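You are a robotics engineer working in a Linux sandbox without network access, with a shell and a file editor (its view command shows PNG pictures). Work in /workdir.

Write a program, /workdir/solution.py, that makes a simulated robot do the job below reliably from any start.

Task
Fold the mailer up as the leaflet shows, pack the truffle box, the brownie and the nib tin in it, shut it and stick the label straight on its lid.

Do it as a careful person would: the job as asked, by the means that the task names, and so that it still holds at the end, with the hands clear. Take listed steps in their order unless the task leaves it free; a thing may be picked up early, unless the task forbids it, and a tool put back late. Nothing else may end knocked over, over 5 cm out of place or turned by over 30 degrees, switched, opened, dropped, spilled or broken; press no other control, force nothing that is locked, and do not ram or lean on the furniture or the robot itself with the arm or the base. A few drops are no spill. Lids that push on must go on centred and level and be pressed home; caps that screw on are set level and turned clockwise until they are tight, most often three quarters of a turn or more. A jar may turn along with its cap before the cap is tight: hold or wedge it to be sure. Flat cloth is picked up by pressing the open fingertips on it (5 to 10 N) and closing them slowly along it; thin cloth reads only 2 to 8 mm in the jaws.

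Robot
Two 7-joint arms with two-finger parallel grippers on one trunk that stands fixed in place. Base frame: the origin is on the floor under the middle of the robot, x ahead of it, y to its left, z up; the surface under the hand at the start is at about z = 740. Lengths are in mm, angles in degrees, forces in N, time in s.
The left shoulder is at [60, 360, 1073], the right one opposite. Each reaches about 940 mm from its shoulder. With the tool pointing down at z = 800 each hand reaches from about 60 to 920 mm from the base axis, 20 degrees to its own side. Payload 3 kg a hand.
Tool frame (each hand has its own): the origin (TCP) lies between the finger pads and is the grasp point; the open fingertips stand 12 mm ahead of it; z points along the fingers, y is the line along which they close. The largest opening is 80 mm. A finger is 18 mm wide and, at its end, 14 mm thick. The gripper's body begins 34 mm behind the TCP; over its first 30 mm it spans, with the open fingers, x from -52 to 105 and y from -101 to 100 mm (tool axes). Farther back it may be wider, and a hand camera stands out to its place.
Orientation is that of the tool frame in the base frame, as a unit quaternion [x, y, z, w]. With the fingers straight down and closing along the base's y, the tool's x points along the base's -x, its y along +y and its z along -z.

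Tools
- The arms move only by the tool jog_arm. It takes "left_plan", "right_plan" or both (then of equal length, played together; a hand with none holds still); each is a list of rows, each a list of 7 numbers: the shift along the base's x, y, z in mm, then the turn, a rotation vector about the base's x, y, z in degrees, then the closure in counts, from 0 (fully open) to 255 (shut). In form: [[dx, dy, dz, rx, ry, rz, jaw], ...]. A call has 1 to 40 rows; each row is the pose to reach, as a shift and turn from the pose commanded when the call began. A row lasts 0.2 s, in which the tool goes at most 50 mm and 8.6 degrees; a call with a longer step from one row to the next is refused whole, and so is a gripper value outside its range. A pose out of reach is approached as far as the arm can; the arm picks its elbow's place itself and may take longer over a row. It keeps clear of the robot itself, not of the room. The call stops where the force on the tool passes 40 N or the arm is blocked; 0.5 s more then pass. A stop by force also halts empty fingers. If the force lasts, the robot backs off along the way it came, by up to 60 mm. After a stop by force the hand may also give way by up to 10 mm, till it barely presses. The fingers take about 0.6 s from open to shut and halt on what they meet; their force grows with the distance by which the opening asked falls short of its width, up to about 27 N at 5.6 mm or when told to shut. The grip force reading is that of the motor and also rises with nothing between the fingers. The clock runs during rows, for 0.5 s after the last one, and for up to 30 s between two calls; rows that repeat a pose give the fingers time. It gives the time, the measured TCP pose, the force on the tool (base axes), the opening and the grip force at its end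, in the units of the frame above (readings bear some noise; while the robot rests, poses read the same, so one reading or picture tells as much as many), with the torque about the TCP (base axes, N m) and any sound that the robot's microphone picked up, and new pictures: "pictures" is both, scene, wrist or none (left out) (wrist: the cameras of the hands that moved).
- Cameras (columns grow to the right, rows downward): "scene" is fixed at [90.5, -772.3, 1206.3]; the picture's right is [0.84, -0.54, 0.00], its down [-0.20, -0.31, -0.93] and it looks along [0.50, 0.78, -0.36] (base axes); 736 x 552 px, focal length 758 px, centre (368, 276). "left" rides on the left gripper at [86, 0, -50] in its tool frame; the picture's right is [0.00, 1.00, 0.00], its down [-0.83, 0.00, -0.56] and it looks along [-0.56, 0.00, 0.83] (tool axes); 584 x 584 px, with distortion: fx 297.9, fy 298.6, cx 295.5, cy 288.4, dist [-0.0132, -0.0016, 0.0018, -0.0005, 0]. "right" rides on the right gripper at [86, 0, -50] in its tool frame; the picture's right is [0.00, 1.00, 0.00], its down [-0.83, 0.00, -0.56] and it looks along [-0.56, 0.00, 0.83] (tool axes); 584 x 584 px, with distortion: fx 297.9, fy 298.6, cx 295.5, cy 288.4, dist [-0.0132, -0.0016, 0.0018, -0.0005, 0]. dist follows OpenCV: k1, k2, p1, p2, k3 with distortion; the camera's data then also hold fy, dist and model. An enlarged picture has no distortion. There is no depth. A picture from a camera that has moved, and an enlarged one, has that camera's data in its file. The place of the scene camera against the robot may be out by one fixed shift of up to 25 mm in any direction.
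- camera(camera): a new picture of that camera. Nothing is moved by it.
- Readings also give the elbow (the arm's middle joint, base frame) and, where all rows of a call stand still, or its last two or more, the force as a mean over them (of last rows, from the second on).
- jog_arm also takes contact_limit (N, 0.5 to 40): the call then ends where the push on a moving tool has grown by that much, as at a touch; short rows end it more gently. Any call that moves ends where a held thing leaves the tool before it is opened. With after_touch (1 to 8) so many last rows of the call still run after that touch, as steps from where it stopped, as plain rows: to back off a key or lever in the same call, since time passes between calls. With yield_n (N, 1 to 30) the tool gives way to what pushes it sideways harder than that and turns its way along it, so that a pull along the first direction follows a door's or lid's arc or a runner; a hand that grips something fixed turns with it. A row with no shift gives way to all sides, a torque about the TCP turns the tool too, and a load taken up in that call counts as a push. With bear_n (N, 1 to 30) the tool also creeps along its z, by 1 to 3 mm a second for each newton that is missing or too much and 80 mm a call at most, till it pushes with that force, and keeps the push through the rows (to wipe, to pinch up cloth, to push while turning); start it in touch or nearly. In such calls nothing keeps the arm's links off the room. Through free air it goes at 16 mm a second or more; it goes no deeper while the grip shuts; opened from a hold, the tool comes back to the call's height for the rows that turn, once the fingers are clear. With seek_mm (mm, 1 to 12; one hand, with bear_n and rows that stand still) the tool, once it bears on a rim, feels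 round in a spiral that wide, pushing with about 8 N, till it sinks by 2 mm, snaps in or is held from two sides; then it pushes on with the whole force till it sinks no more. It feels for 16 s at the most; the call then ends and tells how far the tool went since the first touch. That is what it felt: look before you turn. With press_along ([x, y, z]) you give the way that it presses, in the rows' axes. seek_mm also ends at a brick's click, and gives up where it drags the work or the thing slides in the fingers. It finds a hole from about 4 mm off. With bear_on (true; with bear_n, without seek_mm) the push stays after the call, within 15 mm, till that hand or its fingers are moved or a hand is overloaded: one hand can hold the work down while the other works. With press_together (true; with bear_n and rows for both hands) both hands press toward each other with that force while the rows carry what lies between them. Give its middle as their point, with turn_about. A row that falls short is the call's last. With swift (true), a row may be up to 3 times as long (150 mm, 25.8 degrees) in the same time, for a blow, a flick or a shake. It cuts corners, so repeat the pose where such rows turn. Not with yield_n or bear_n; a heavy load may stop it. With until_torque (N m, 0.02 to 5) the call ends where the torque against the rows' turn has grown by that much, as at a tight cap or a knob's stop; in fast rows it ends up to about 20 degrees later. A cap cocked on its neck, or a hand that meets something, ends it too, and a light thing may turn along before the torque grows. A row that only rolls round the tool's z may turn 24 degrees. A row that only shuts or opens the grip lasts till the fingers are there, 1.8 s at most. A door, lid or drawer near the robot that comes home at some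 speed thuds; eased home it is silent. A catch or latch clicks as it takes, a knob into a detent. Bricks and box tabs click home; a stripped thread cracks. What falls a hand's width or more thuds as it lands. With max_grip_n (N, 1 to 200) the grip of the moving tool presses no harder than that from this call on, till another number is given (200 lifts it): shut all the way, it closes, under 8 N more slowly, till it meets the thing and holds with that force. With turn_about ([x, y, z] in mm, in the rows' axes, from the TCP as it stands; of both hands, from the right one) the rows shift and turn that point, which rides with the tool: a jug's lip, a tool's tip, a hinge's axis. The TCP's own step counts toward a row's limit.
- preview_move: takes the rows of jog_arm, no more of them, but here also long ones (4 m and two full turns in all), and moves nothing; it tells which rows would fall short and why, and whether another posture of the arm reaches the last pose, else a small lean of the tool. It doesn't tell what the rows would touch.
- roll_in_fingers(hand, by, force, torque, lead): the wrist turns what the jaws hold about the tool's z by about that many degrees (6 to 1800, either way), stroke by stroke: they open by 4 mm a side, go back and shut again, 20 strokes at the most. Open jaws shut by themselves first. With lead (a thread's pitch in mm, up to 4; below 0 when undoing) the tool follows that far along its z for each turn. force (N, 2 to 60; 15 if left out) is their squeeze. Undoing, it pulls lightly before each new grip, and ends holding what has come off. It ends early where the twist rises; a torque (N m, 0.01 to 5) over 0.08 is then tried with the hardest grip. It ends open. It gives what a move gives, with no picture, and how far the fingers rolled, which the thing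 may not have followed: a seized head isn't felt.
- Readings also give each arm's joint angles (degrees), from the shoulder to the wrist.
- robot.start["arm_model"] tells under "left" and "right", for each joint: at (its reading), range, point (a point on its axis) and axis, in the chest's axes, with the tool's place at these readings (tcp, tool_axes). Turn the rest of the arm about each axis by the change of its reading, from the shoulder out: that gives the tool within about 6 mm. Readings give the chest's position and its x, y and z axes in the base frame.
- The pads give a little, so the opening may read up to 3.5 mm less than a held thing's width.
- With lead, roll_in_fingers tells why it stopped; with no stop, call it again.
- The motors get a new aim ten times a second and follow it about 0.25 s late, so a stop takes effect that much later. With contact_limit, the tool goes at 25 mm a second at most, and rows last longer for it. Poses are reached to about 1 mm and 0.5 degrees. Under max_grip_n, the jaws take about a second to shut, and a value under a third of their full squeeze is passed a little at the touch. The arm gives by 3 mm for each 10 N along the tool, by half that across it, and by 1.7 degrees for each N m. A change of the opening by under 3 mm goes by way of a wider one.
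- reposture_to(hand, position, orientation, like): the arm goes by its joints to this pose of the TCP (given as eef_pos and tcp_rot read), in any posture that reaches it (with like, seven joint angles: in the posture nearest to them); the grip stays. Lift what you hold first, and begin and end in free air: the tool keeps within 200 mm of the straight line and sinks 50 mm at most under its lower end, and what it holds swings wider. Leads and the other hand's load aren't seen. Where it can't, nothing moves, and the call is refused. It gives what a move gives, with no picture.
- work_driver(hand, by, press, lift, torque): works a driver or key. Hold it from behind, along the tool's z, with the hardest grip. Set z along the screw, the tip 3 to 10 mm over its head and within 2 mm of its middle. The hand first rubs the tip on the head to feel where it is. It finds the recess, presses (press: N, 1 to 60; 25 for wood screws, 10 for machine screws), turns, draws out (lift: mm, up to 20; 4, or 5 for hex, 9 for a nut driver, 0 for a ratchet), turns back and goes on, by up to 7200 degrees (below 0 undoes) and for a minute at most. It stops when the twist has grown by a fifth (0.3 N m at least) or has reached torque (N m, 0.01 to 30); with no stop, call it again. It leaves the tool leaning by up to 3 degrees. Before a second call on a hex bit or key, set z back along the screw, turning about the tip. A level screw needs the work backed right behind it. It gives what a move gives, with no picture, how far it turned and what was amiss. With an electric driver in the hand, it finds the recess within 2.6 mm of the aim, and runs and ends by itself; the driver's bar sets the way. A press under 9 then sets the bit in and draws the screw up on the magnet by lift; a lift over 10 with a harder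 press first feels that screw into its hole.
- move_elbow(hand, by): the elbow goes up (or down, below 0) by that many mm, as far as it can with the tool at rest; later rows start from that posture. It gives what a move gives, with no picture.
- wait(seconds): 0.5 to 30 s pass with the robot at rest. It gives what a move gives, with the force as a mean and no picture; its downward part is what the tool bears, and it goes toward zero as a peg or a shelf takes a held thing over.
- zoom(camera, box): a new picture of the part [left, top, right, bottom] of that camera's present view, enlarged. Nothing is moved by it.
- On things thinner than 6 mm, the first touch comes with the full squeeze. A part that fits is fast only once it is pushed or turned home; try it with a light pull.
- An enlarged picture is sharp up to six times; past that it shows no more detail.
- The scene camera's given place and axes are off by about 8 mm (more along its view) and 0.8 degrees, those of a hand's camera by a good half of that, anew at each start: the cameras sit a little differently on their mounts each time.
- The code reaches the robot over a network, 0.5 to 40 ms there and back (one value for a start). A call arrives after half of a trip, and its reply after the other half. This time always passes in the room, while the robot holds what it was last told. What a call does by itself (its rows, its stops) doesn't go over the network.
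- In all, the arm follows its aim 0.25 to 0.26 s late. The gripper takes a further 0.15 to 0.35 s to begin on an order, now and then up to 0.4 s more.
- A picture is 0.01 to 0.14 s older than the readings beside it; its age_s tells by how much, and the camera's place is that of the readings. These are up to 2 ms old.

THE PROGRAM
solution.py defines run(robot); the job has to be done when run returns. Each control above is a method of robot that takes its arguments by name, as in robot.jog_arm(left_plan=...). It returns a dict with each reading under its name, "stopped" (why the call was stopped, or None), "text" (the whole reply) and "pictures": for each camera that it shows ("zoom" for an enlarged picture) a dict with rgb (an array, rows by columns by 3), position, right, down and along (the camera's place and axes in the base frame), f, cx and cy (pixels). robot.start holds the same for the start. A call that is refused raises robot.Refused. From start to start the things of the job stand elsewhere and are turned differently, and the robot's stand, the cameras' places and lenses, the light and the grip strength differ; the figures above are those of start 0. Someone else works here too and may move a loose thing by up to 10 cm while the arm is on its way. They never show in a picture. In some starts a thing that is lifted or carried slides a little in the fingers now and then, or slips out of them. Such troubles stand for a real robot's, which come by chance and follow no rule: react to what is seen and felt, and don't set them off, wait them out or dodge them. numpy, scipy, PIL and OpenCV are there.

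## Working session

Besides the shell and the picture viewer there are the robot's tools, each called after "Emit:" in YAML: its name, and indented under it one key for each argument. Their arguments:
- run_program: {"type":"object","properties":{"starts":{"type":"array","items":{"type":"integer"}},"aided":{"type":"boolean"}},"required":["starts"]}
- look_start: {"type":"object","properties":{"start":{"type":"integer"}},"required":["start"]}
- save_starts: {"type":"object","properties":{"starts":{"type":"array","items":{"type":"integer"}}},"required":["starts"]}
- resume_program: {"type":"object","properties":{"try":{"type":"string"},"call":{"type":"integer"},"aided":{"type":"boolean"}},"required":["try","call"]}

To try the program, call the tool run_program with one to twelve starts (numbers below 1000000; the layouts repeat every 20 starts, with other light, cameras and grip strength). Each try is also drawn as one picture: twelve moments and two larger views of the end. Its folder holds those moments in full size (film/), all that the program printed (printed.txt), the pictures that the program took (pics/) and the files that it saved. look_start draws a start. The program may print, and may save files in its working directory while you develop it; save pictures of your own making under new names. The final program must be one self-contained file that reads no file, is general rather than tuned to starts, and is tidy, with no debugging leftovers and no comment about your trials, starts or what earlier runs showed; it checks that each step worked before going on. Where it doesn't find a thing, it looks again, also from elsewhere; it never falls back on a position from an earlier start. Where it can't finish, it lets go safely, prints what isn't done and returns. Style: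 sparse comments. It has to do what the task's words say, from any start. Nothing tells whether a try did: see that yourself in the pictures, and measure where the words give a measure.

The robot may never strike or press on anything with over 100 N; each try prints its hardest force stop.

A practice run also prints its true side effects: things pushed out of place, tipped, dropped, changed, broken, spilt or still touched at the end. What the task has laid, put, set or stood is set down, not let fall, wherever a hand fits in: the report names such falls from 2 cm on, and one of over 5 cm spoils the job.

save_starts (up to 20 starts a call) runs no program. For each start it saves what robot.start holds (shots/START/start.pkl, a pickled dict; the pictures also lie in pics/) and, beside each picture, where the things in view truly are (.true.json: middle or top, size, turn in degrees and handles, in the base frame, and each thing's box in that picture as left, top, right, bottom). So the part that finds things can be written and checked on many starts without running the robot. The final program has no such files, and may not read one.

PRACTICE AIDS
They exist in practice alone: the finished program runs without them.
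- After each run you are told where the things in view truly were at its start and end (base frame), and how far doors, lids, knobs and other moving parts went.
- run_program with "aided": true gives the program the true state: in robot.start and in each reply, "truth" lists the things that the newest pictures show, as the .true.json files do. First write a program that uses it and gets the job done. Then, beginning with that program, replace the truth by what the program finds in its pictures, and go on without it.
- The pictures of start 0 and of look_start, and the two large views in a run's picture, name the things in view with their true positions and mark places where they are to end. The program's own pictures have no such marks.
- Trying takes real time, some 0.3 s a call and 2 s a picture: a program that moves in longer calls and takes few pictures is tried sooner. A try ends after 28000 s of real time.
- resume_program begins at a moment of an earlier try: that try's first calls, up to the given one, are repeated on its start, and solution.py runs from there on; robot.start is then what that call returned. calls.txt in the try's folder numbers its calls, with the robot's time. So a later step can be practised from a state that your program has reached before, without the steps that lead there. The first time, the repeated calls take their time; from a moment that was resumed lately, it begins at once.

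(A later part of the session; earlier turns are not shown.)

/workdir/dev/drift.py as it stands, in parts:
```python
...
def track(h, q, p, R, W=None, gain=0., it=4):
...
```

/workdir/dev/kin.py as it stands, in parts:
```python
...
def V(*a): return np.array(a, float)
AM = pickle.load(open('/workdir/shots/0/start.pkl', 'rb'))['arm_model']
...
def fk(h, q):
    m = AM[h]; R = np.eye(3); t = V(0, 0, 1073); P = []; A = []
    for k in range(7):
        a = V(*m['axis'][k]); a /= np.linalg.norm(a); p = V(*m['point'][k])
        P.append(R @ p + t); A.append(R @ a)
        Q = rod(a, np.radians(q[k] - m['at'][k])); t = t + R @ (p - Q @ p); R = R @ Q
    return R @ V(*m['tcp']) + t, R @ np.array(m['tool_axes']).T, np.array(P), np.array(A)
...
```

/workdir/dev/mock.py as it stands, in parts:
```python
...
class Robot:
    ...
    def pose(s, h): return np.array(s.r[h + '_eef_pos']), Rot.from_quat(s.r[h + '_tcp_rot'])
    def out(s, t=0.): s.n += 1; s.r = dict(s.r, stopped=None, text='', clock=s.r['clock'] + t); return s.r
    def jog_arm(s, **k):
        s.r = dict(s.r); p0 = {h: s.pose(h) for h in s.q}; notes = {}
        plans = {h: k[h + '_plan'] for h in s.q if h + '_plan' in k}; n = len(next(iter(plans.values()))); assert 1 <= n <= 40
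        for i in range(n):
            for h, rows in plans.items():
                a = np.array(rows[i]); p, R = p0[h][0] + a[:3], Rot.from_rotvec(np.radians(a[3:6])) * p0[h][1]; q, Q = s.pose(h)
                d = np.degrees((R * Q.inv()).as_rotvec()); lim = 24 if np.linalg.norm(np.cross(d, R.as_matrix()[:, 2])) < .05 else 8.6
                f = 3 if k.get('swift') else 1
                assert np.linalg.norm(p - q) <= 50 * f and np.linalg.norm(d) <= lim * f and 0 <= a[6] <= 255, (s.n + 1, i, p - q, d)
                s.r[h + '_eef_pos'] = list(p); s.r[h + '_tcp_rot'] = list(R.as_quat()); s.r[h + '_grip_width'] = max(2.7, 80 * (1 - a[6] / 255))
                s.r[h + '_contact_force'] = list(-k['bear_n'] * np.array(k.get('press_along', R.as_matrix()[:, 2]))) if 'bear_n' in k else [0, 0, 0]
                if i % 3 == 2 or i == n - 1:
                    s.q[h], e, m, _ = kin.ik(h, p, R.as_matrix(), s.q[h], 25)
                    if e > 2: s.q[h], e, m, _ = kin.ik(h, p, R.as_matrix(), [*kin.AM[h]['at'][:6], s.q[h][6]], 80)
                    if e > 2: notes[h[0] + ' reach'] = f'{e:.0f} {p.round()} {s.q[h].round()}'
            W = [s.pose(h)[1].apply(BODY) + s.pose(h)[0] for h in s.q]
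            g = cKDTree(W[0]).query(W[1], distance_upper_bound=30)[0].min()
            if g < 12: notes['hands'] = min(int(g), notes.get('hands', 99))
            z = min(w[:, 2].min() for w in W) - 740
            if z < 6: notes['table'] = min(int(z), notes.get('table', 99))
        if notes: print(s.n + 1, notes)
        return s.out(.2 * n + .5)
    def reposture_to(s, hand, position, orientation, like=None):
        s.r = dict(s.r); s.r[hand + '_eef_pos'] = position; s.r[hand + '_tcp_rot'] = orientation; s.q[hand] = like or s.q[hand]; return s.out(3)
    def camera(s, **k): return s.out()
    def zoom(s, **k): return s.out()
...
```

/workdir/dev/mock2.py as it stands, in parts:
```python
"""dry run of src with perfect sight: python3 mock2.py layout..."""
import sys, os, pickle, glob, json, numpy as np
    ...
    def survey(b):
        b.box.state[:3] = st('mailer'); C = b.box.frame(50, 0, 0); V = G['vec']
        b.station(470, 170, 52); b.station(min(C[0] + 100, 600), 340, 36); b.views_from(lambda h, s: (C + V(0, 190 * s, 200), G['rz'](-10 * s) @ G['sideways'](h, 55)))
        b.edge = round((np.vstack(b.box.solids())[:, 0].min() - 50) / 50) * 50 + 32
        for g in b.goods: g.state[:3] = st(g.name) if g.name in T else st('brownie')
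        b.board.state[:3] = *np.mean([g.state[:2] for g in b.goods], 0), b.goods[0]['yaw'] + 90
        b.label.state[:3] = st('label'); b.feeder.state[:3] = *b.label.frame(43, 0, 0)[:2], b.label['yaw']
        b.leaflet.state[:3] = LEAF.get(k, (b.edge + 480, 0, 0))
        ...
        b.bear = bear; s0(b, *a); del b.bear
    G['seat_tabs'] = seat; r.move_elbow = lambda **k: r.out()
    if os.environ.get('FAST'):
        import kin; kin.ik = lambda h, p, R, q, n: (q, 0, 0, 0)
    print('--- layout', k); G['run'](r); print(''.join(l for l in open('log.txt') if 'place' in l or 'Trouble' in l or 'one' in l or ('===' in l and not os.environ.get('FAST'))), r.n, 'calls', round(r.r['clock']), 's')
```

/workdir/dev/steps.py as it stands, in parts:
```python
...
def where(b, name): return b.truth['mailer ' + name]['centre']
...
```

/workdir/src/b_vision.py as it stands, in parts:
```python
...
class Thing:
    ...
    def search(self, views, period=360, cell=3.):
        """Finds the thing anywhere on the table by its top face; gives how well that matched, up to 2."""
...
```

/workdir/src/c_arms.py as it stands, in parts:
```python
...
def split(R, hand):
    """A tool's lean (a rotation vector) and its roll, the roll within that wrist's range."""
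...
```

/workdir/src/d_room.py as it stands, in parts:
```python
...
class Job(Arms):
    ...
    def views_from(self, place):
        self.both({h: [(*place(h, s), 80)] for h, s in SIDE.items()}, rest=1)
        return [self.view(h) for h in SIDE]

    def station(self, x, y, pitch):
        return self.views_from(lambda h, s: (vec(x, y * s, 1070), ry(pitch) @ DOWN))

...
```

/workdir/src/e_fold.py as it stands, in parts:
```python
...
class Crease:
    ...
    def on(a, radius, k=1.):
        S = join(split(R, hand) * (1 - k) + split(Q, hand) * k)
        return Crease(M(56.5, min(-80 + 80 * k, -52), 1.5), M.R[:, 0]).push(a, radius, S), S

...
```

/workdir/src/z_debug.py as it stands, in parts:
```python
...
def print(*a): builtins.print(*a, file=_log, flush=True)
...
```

View /workdir/runs/056_start165/film.png

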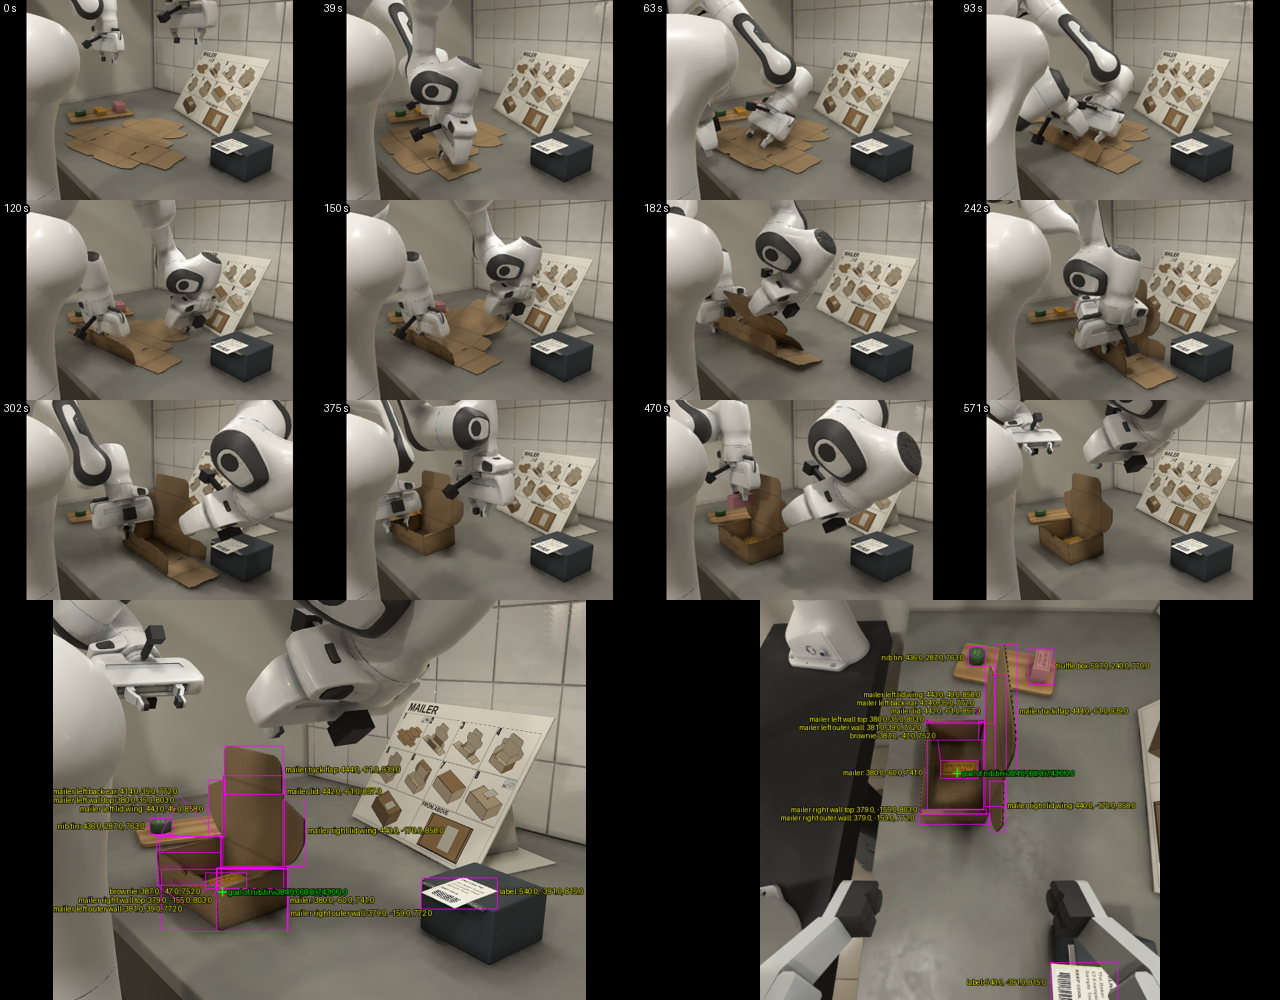

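```bash
cd /workdir; grep -h 'elbow' runs/05[3-6]*/log.txt | head -50
```

```text
left_elbow: [129.7, 309.6, 1391.0]
right_elbow: [189.8, -269.7, 1358.9]
left_elbow: [122.7, 321.9, 1388.8]
right_elbow: [189.8, -269.7, 1358.9]
left_elbow: [100.2, 342.4, 1393.1]
right_elbow: [189.8, -269.7, 1358.9]
left_elbow: [100.2, 342.4, 1393.1]
right_elbow: [189.8, -269.7, 1358.9]
left_elbow: [92.9, 356.5, 1397.4]
right_elbow: [189.8, -269.7, 1358.9]
left_elbow: [72.0, 369.6, 1400.2]
right_elbow: [189.8, -269.7, 1358.9]
left_elbow: [137.3, 486.8, 1363.9]
right_elbow: [189.8, -269.7, 1358.9]
left_elbow: [126.3, 507.8, 1355.2]
right_elbow: [188.7, -270.5, 1359.5]
left_elbow: [117.2, 500.9, 1363.3]
right_elbow: [189.0, -271.1, 1358.5]
   elbow right [ 51.  21. -43. 124.  52.  48.  65.] [ 210. -264. 1346.]
[67] raise_lid+4 move_elbow
   elbow right [ 27.  36. -11. 107.  47.  39.  74.] [ 292. -261. 1282.]
[76] raise_lid+15 move_elbow (l[-3 4 16])
   elbow left [-27.  19.  34. 142. -26.  24. -73.] [ 234.  392. 1347.]
[229] pick_up+8 move_elbow
   elbow left [  30.   23.  -17.  127.   13.   31. -102.] [ 243.  282. 1332.]
[311] put_back+4 move_elbow
   elbow left [ 24.  38.  17. 101.  18.  81.  30.] [ 284.  230. 1273.]
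[24] fold_front+6 move_elbow
   elbow right [123. -11. -99. 154.  71.  31.  42.] [ 166. -376. 1378.]
[149] fold_back+27 move_elbow (l[-5 3 20])
   elbow right [ 34. -10. -26. 151.  -7.  38.   7.] [  92. -379. 1398.]
[155] fold_back+32 move_elbow (l[-4 2 19])
   elbow right [ 33.  27. -15. 131.  97.  61.  27.] [ 252. -263. 1318.]
[227] fold_ears+14 move_elbow (l[-1 2 10])
   elbow left [  16.   14.   10.  150.   82.   24. -144.] [ 206.  306. 1358.]
[232] raise_flap+17 move_elbow
   elbow left [ 15.  40. -15. 117.  83.  90.  23.] [ 317.  310. 1266.]
[325] squeeze_flap+6 move_elbow (r[-4 0 20])
   elbow right [ 27.  23. -19. 157. 109.  90.   4.] [ 244. -297. 1335.]
[335] leave_rim+2 move_elbow (l[-4 2 20])
   elbow right [ -4.  27. -22. 128.  56.  76. -70.] [ 270. -404. 1320.]
[375] peel_label+15 move_elbow
   elbow right [ 159.    6. -117.  155.  -69.   10.   99.] [  88. -293. 1392.]
[68] clear_hands+11 move_elbow
   elbow right [ 134.   16. -137.  144.   63.   83.   43.] [  81. -300. 1394.]
[70] park+3 move_elbow
   elbow right [ 150.   17. -114.  159.   30.   32.   -1.] [  44. -262. 1387.]
[74] fold_front+3 move_elbow
   elbow right [ 81.   5. -23. 159.   7.  16.  41.] [ 109. -264. 1382.]
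[76] fold_front+6 move_elbow
```

```bash
cd /workdir; for d in 056_start184 056_start189 $(ls runs | grep -E '^05[2-5]_start(139|140|153|156)'); do echo "## $d"; grep -E 'set_down\+(1[0-9]|2[0-9])|END' runs/$d/log.txt | grep -E 'set_down\+(1[2-9]|2[0-9])|END' | cut -c1-150 | grep -vE 'set_down\+[0-9]+ l$' | head -24; done 2>/dev/null | head -110
```

```text
## 056_start184
[247] set_down+15 l w=28.4 brown[468 15 821 -175 0]
[248] set_down+16 l w=28.4 brown[467 15 761 -175 0]
[249] set_down+20 l brown[467 16 752 -175 0]
 fit brownie set_down+22 1.00/46 [470. 15. 5.] err[3.2 -0.5 0.2]
 fit mailer set_down+23 0.96/163 [465. 15. 5.] err[2. -0.4 -0.1]
[268] set_down+15 l w=39.4 box[463 61 829 -175 0]
[269] set_down+16 l w=39.4 box[462 60 765 -175 0]
[270] set_down+20 l box[461 62 761 -176 0]
 fit truffle box set_down+22 0.87/46 [463. 62. 5.] err[2.5 -0.2 0.8]
 fit mailer set_down+23 0.97/188 [464. 17. 4.] err[1.5 0. 0.2]
[289] set_down+15 l w=44.6 tin[464 -28 824 -38 0]
[290] set_down+16 l w=44.6 tin[465 -28 764 -38 0]
[291] set_down+20 l maile[462 11 741 5 0] brown[466 12 752 -175 0] box[461 56 761 -175 0] tin[465 -28 754 -38 0]
 fit nib tin set_down+22 0.79/24 [468. -29. 4.] err[3.2 -0.7 0. ] !!ERR
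 fit mailer set_down+23 0.99/142 [463. 11. 5.] err[1.3 -0.2 -0.2]
END t=644 bro[ 4  0 12]1 tru[ 4 45 21]0 nib[  1 -40  14]-42 lab[  3 -20  62]3 Lid=91 Tuc=88 lInn=92 rInn=90
## 056_start189
[267] set_down+15 l w=27.7 brown[431 51 820 168 0]
[268] set_down+16 l w=27.7 brown[430 51 761 168 0]
[269] set_down+20 l brown[430 51 752 168 0]
 fit brownie set_down+22 0.98/46 [431. 51. -12.] err[1.1 -0.2 -0.5]
 fit mailer set_down+23 0.86/184 [428. 51. -12.] err[2.5 -1.8 -2.4] Bac=82/86 Lid=7/1
[288] set_down+15 l w=39.7 box[437 97 829 169 0]
[289] set_down+16 l w=39.7 box[436 95 764 169 0]
[290] set_down+20 l maile[425 59 741 -11 0] brown[430 56 752 167 0] box[437 98 761 168 0]
 fit truffle box set_down+22 1.00/46 [438. 97. -13.] err[0.6 -0.8 -0.6]
 fit mailer set_down+23 0.93/271 [426. 57. -11.] err[0.9 -2. -0.3]
[309] set_down+15 l w=44.5 tin[421 11 824 -179 0]
[310] set_down+16 l w=44.5 tin[420 12 774 -179 0] !!STOP stopped in row 12 (left hand): the force on the tool changed by as much as was asked; the com
[311] set_down+20 l maile[424 54 741 -11 0] brown[429 52 752 167 0] box[436 94 761 168 0] tin[420 12 754 -179 0]
 fit nib tin set_down+22 0.92/24 [422. 11. -12.] err[1.6 -1. -0. ]
 fit mailer set_down+23 0.93/222 [427. 52. -12.] err[2.6 -2. -0.9]
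END t=677 bro[ 5 -1 12]-3 tru[ 4 42 21]-2 nib[  4 -42  14]12 lab[  0 -23  62]4 Lid=91 Tuc=88 lInn=89 rInn=90
## 052_start153
[268] set_down+13 l w=29.3 brown[391 38 838 -180 0]
[269] set_down+14 l w=29.3 brown[392 38 760 -180 0]
[270] set_down+18 l brown[392 38 752 -180 0]
 fit brownie set_down+20 1.00/46 [392. 37. 0.] err[0.2 -1.1 0. ]
 fit mailer set_down+21 0.96/168 [388. 37. -0.] err[1.4 -1.8 -0.1]
[306] set_down+13 l w=39.6 box[391 83 834 -180 0]
[307] set_down+13 move_elbow
[308] set_down+14 l w=39.6 box[391 83 762 -180 0]
[309] set_down+18 l maile[387 42 741 0 0] box[391 87 761 179 0]
 fit truffle box set_down+20 1.00/46 [391. 85. -0.] err[-0.2 -2. 0.6]
 fit mailer set_down+21 0.96/187 [387. 41. -0.] err[0.3 -1.4 -0.4]
[337] set_down+13 l w=44.4 tin[390 -5 839 -101 0]
[338] set_down+14 l w=44.4 maile[387 39 741 0 0] box[391 83 761 -180 0] tin[390 -4 764 -101 0]
[339] set_down+18 l maile[387 30 741 0 0] brown[392 31 752 179 0] box[390 75 761 -180 0] tin[390 -8 754 -100 0]
 fit nib tin set_down+20 0.83/24 [390. -9. -1.] err[0.5 -1.3 -0. ]
 fit mailer set_down+21 0.99/153 [387. 28. -0.] err[0.4 -1.8 -0.2]
END t=722 bro[ 5  2 12]-2 tru[ 4 45 21]-1 nib[  3 -38  14]80 lab[ -6 -20  62]1 Lid=91 Tuc=88 lInn=90 rInn=90
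## 052_start156
[229] set_down+13 l w=29.2 brown[393 6 837 0 0]
[230] set_down+14 l w=29.2 brown[393 5 760 0 0]
[231] set_down+18 l brown[393 5 752 0 0]
 fit brownie set_down+20 0.96/46 [395. 5. 0.] err[2.4 0.4 0.5]
 fit mailer set_down+21 0.96/159 [392. 4. 0.] err[0.9 -0.9 0.2]
[251] set_down+13 l w=39.5 box[394 49 834 0 0]
[252] set_down+14 l w=39.5 box[393 51 763 0 0]
[253] set_down+18 l maile[391 13 741 0 0] brown[393 13 752 0 0]
 fit truffle box set_down+20 0.96/46 [397. 54. 0.] err[3.9 0.6 0.3] !!ERR
 fit mailer set_down+21 0.95/170 [391. 13. -0.] err[0.3 -0.3 -0.1]
[272] set_down+13 l w=44.6 tin[391 -30 837 -3 0]
[273] set_down+14 l w=44.6 tin[392 -31 764 -3 0]
[274] set_down+18 l maile[390 7 741 0 0] brown[392 8 752 1 0] box[392 48 761 1 0] tin[392 -32 754 -3 0]
 fit nib tin set_down+20 0.92/24 [394. -32. -0.] err[2.4 0.1 0. ]
 fit mailer set_down+21 0.98/133 [391. 7. 0.] err[1.3 -0.1 0.3]
END t=623 bro[ 2  1 12]0 tru[ 2 41 21]0 nib[  1 -39  14]-3 lab[ -6 -23  62]4 Lid=91 Tuc=88 lInn=90 rInn=91
## 054_start153
```

```bash
cd /workdir; cat runs/05[2-6]*/log.txt | grep 'fit mailer' | python3 -c "
import sys,re
rows=[]
for l in sys.stdin:
    m=re.search(r'fit mailer (\S+) ([\d.]+)/(\d+) .*?err\[(.*?)\](.*)',l)
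    if m: rows.append((float(m[2]),int(m[3]),m[1],max(abs(float(x)) for x in m[4].split()),m[5].strip()[:90]))
rows.sort(); print(len(rows))
for r in rows:
    if r[0]<.74 or r[3]>5: print(r)
"
```

```text
382
(0.08, 142, 'set_down+7', 48.5, '!!ERR')
(0.08, 465, 'slide+43', 14.4, '!!ERR')
(0.11, 210, 'take_hold+14', 25.6, '!!ERR Bac=90/80')
(0.13, 223, 'fold_front+7', 31.6, '!!ERR Fro=32/4')
(0.13, 223, 'fold_front+7', 31.6, '!!ERR Fro=32/4')
(0.16, 243, 'fold_front+7', 26.4, '!!ERR Fro=28/4')
(0.16, 243, 'fold_front+7', 26.4, '!!ERR Fro=28/4')
(0.19, 368, 'fold_back+8', 5.6, '!!ERR')
(0.24, 233, 'fold_front+7', 11.2, '!!ERR Fro=18/3')
(0.25, 341, 'find+5', 4.2, '!!ERR')
(0.28, 223, 'set_down+7', 24.2, '!!ERR Fro=78/90 Bac=92/86 lfEar=90/90 lbEar=90/90 lOut=82/90 lTop=98/89 lInn=90/90 rfEar=9')
(0.28, 235, 'fold_back+10', 3.6, '!!ERR Fro=104/74 Bac=4/28')
(0.29, 254, 'fold_front+7', 27.7, '!!ERR Fro=-14/3')
(0.29, 397, 'find+5', 3.6, '!!ERR')
(0.31, 205, 'take_hold+14', 11.3, '!!ERR Bac=87/83')
(0.31, 215, 'fold_back+10', 3.7, '!!ERR Fro=88/74 Bac=4/28')
(0.35, 133, 'set_down+7', 48.2, '!!ERR Fro=83/90 Bac=88/86 lfEar=90/90 lbEar=110/90 lOut=119/90 lTop=90/89 lInn=90/90 rfEar')
(0.35, 209, 'take_hold+14', 2.0, 'Bac=90/80')
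(0.37, 671, 'clear_hands+14', 36.0, '!!ERR lfEar=90/90 lOut=74/90 lTop=66/89 lInn=90/90 rfEar=54/90 rbEar=65/90 rOut=78/90 rTop')
(0.38, 229, 'set_down+7', 64.8, '!!ERR')
(0.39, 654, 'clear_hands+14', 30.8, '!!ERR Fro=93/90 Bac=87/85 lfEar=90/90 lbEar=94/90 lOut=98/90 lTop=66/89 lInn=90/90 rfEar=4')
(0.4, 214, 'take_hold+14', 2.6, 'Bac=90/83')
(0.44, 412, 'find+5', 7.5, '!!ERR')
(0.44, 434, 'find+5', 1.7, '')
(0.45, 217, 'take_hold+14', 2.2, 'Bac=87/80')
(0.45, 233, 'set_down+7', 67.5, '!!ERR')
(0.45, 373, 'find+5', 0.8, '')
(0.46, 203, 'set_down+7', 67.9, '!!ERR Fro=90/90 Bac=85/85 lfEar=90/90 lbEar=90/90 lOut=74/90 lTop=66/89 lInn=90/90 rfEar=6')
(0.48, 620, 'clear_hands+13', 3.2, '!!ERR Bac=90/80')
(0.49, 426, 'find+5', 2.4, '')
(0.5, 139, 'fold_front+11', 0.9, '')
(0.51, 230, 'set_down+7', 17.6, '!!ERR lfEar=106/90 lbEar=82/90 lInn=95/90 rfEar=84/90 rbEar=84/90 rTop=81/89 rInn=105/90')
(0.51, 233, 'take_hold+15', 2.2, 'Bac=90/84')
(0.51, 461, 'slide+43', 2.8, '')
(0.52, 170, 'take_hold+17', 0.7, 'lOut=35/90 lTop=1/89 lInn=1/91')
(0.52, 422, 'find+5', 5.3, '!!ERR')
(0.53, 170, 'take_hold+14', 0.3, 'lOut=35/90 lTop=1/89 lInn=1/91')
(0.53, 171, 'take_hold+17', 1.0, 'lOut=35/90 lTop=1/89 lInn=1/90')
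(0.53, 541, 'clear_hands+13', 3.0, 'Fro=79/75 Bac=88/80')
(0.54, 168, 'take_hold+14', 0.7, 'lOut=35/90 lTop=1/88 lInn=1/91')
(0.54, 168, 'take_hold+17', 0.4, 'lOut=35/90 lTop=1/88 lInn=1/91')
(0.54, 170, 'take_hold+14', 1.2, 'lOut=35/90 lTop=1/89 lInn=1/90')
(0.56, 340, 'find+5', 1.3, '')
(0.59, 383, 'take_hold+7', 2.0, 'Bac=90/80')
(0.6, 374, 'find+5', 4.3, '!!ERR')
(0.6, 377, 'take_hold+7', 2.6, 'Bac=88/80')
(0.63, 249, 'set_down+23', 3.8, '!!ERR lfEar=106/90 lbEar=81/90 lOut=94/90 lInn=95/90 rfEar=84/90 rbEar=84/90 rTop=81/89 rI')
(0.63, 359, 'take_hold+7', 0.4, 'lOut=35/90 lTop=1/89 lInn=1/91')
(0.63, 360, 'take_hold+7', 0.3, 'lOut=35/90 lTop=1/88 lInn=1/91')
(0.64, 175, 'take_hold+14', 3.4, '!!ERR')
(0.64, 532, 'clear_hands+13', 2.2, 'lOut=35/90 lTop=1/88 lInn=1/91')
(0.64, 647, 'clear_hands+14', 1.8, 'lfEar=106/90 lbEar=81/90 lInn=95/90 rfEar=84/90 rbEar=83/90 rTop=81/89 rInn=106/90')
(0.67, 246, 'fold_front+7', 0.6, '')
(0.67, 356, 'take_hold+7', 0.7, 'lOut=35/90 lTop=1/89 lInn=1/90')
(0.67, 418, 'shut+23', 3.4, '!!ERR Lid=95/91')
(0.67, 525, 'clear_hands+13', 2.0, 'lOut=35/90 lTop=1/89 lInn=1/90')
(0.67, 626, 'clear_hands+14', 1.8, 'lfEar=106/90 lbEar=80/90 lInn=95/90 rfEar=85/90 rbEar=83/90 rTop=81/89 rInn=106/90')
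(0.67, 633, 'clear_hands+14', 2.0, 'lfEar=106/90 lbEar=81/90 lInn=95/90 rfEar=84/90 rbEar=83/90 rTop=81/89 rInn=106/90')
(0.67, 640, 'clear_hands+14', 1.9, 'lfEar=106/90 lbEar=80/90 lInn=95/90 rfEar=84/90 rbEar=83/90 rTop=81/89 rInn=106/90')
(0.69, 124, 'set_down+7', 12.3, '!!ERR Bac=92/86 Lid=-5/2 lfEar=98/90 lbEar=101/90 lOut=103/90 lTop=107/89 lInn=106/90 rfEa')
(0.69, 541, 'clear_hands+13', 2.0, 'lOut=35/90 lTop=1/89 lInn=1/91')
(0.7, 334, 'fold_back+8', 3.2, '')
(0.7, 340, 'fold_back+8', 3.5, '!!ERR')
(0.7, 371, 'fold_back+8', 2.8, '')
(0.7, 545, 'fold_back+8', 5.6, '!!ERR Fro=104/74 Bac=-1/28')
(0.71, 146, 'set_down+23', 4.0, '!!ERR Lid=-2/2 lfEar=98/90 lbEar=101/90 lOut=103/90 lTop=107/89 lInn=106/90 rfEar=70/90 rb')
(0.72, 534, 'clear_hands+13', 1.9, 'lOut=35/90 lTop=1/88 lInn=1/91')
(0.73, 144, 'fold_front+11', 0.6, '')
(0.73, 476, 'clear_hands+14', 8.9, '!!ERR Fro=84/90 Bac=93/86 Lid=-5/2 lfEar=98/90 lbEar=100/90 lOut=99/90 lTop=107/89 lInn=10')
```

```bash
cd /workdir/dev; cat ed2.py; python3 - <<'E'
s=open('mock.py').read()
old=s[s.index("                if i % 3 == 2 or i == n - 1:"):s.index("            W = [s.pose(h)")]
new='''                if not os.environ.get('FAST'):
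                    s.q[h], e = track(h, s.q[h], p, R.as_matrix()); s.joints(h, notes)
                    if e > 2: notes[h[0] + ' reach'] = f'{e:.0f} {p.round()} {s.q[h].round()}'
'''
s=s.replace(old,new).replace('import kin\n','import kin\nfrom drift import track\n')
s=s.replace("        if notes: print(s.n + 1, notes)\n","        if notes: print(s.n + 1, s.where(), notes)\n")
s=s.replace("    def camera(s, **k)",'''    def where(s):
        f = sys._getframe(2)
        while f.f_code.co_name in ('call', '_call', 'play', 'both', 'go', 'bear', 'press', 'shift', 'skim', 'feel', 'hold_down', 'let_go', 'views_from', 'station'): f = f.f_back
        return f'{f.f_code.co_name}+{f.f_lineno - f.f_code.co_firstlineno}'
    def joints(s, h, notes):
        q = s.q[h]; E = kin.fk(h, q)[2][3]; s.r[h + '_joint angles'] = list(q); s.r[h + '_elbow'] = list(E)
        if h == 'left' and E[1] > float(os.environ.get('Y', 415)): notes['elbow'] = max(int(E[1]), notes.get('elbow', 0))
        if h == 'right' and E[1] < -560: notes['relbow'] = int(E[1])
        if abs(q[2]) > 110 and not s.on.get(h): notes[h[0] + ' flip'] = q.round().astype(int).tolist(); s.on[h] = 1
        if abs(q[2]) < 60: s.on[h] = 0
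        if q[3] > 165: notes[h[0] + ' j4'] = max(int(q[3]), notes.get(h[0] + ' j4', 0))
    def move_elbow(s, hand, by):
        s.r = dict(s.r); h = hand; p, R = s.pose(h); q = np.array(s.q[h], float); z0 = kin.fk(h, q)[2][3][2]; q0 = q; lo, hi = np.array(kin.AM[h]['range']).T
        for _ in range(150):
            t, Q, P, A = kin.fk(h, q); n = np.linalg.svd(np.vstack([np.cross(A, t - P).T / 1000, A.T]))[2][-1]
            z = [kin.fk(h, q + 2 * k * n)[2][3][2] for k in (1, -1)]; k = 1 if z[0] > z[1] else -1
            q2, e = track(h, q + 2 * k * n, p, R.as_matrix())
            if e > 1 or kin.fk(h, q2)[2][3][2] < P[3][2] + .01 or P[3][2] > z0 + by: break
            q = q2
        s.q[h] = q; notes = {}; s.joints(h, notes)
        if os.environ.get('V') or notes: print(s.n + 1, s.where(), 'move_elbow', h, q0.round(), q.round(), notes)
        return s.out(2)
    def camera(s, **k)''')
open('mock.py','w').write(s)
s=open('mock2.py').read()
s=s.replace("; r.move_elbow = lambda **k: r.out()","")
s=s.replace("""    if os.environ.get('FAST'):
        import kin; kin.ik = lambda h, p, R, q, n: (q, 0, 0, 0)
""","")
s=s.replace("b.station(min(C[0] + 100, 600), 340, 36); b.views_from","b.station(min(C[0] + 130, 600), 340, 29); b.views_from(lambda h, s: (C + V(-20, 190 * s, 230), G['rz'](-70 * s) @ G['ry'](10) @ G['DOWN'])); b.views_from")
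s=s.replace("if 'place' in l or 'Trouble' in l or 'one' in l or ('===' in l and not os.environ.get('FAST'))","if 'place' in l and os.environ.get('P') or 'Trouble' in l or 'one' in l")
open('mock2.py','w').write(s)
E
cd /workdir; ./mk; cd dev; time (V=1 python3 mock2.py 5 2>&1 | tail -50)
```

```text
import re
def sub(f, a, b, n=1):
    f = '/workdir/src/' + f; s = open(f).read(); assert s.count(a) >= 1 and (n == 0 or s.count(a) == n), (f, a, s.count(a)); open(f, 'w').write(s.replace(a, b))
def fun(f, name, new):
    """replace a whole def"""
    f = '/workdir/src/' + f; s = open(f).read(); m = re.search(r'^( *)def ' + name + r'\(.*\n(?:(?:\1 .*)?\n)*', s, re.M); assert m, name
    tail = re.search(r'\n*$', m[0])[0]
    open(f, 'w').write(s[:m.start()] + (new.strip('\n') + tail if new else '') + s[m.end():])
--- layout 5
25 push_front+4 {'hands': 11}
29 fold_front+9 {'r j4': 170}
36 raise_lid+15 move_elbow right [ 42.  38. -30. 108.  61.  43.  71.] [ 13.  34.   2. 111.  38.  32.  83.] {}
106 roll_wall+12 {'hands': 10}
145 roll_wall+12 {'hands': 10}
203 squeeze_flap+6 move_elbow left [ 29.  31. -22. 138. 103.  86.  16.] [  6.  28.  -0. 138.  98.  76.  14.] {}
222 shut+16 move_elbow right [ 28.  26. -27. 138.  86.  82.  19.] [  2.  23.  -1. 138.  80.  73.  20.] {}
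253 aim_label+4 {'r j4': 166}
255 stick_label+15 {'hands': 7}
256 stick_label+16 {'hands': 9}
260 stick_label+23 {'r j4': 168}
275 smooth_label+14 {'elbow': 415}
Done.
 275 calls 549 s
real	0m13.376s
user	0m12.725s
sys	0m0.587s
```

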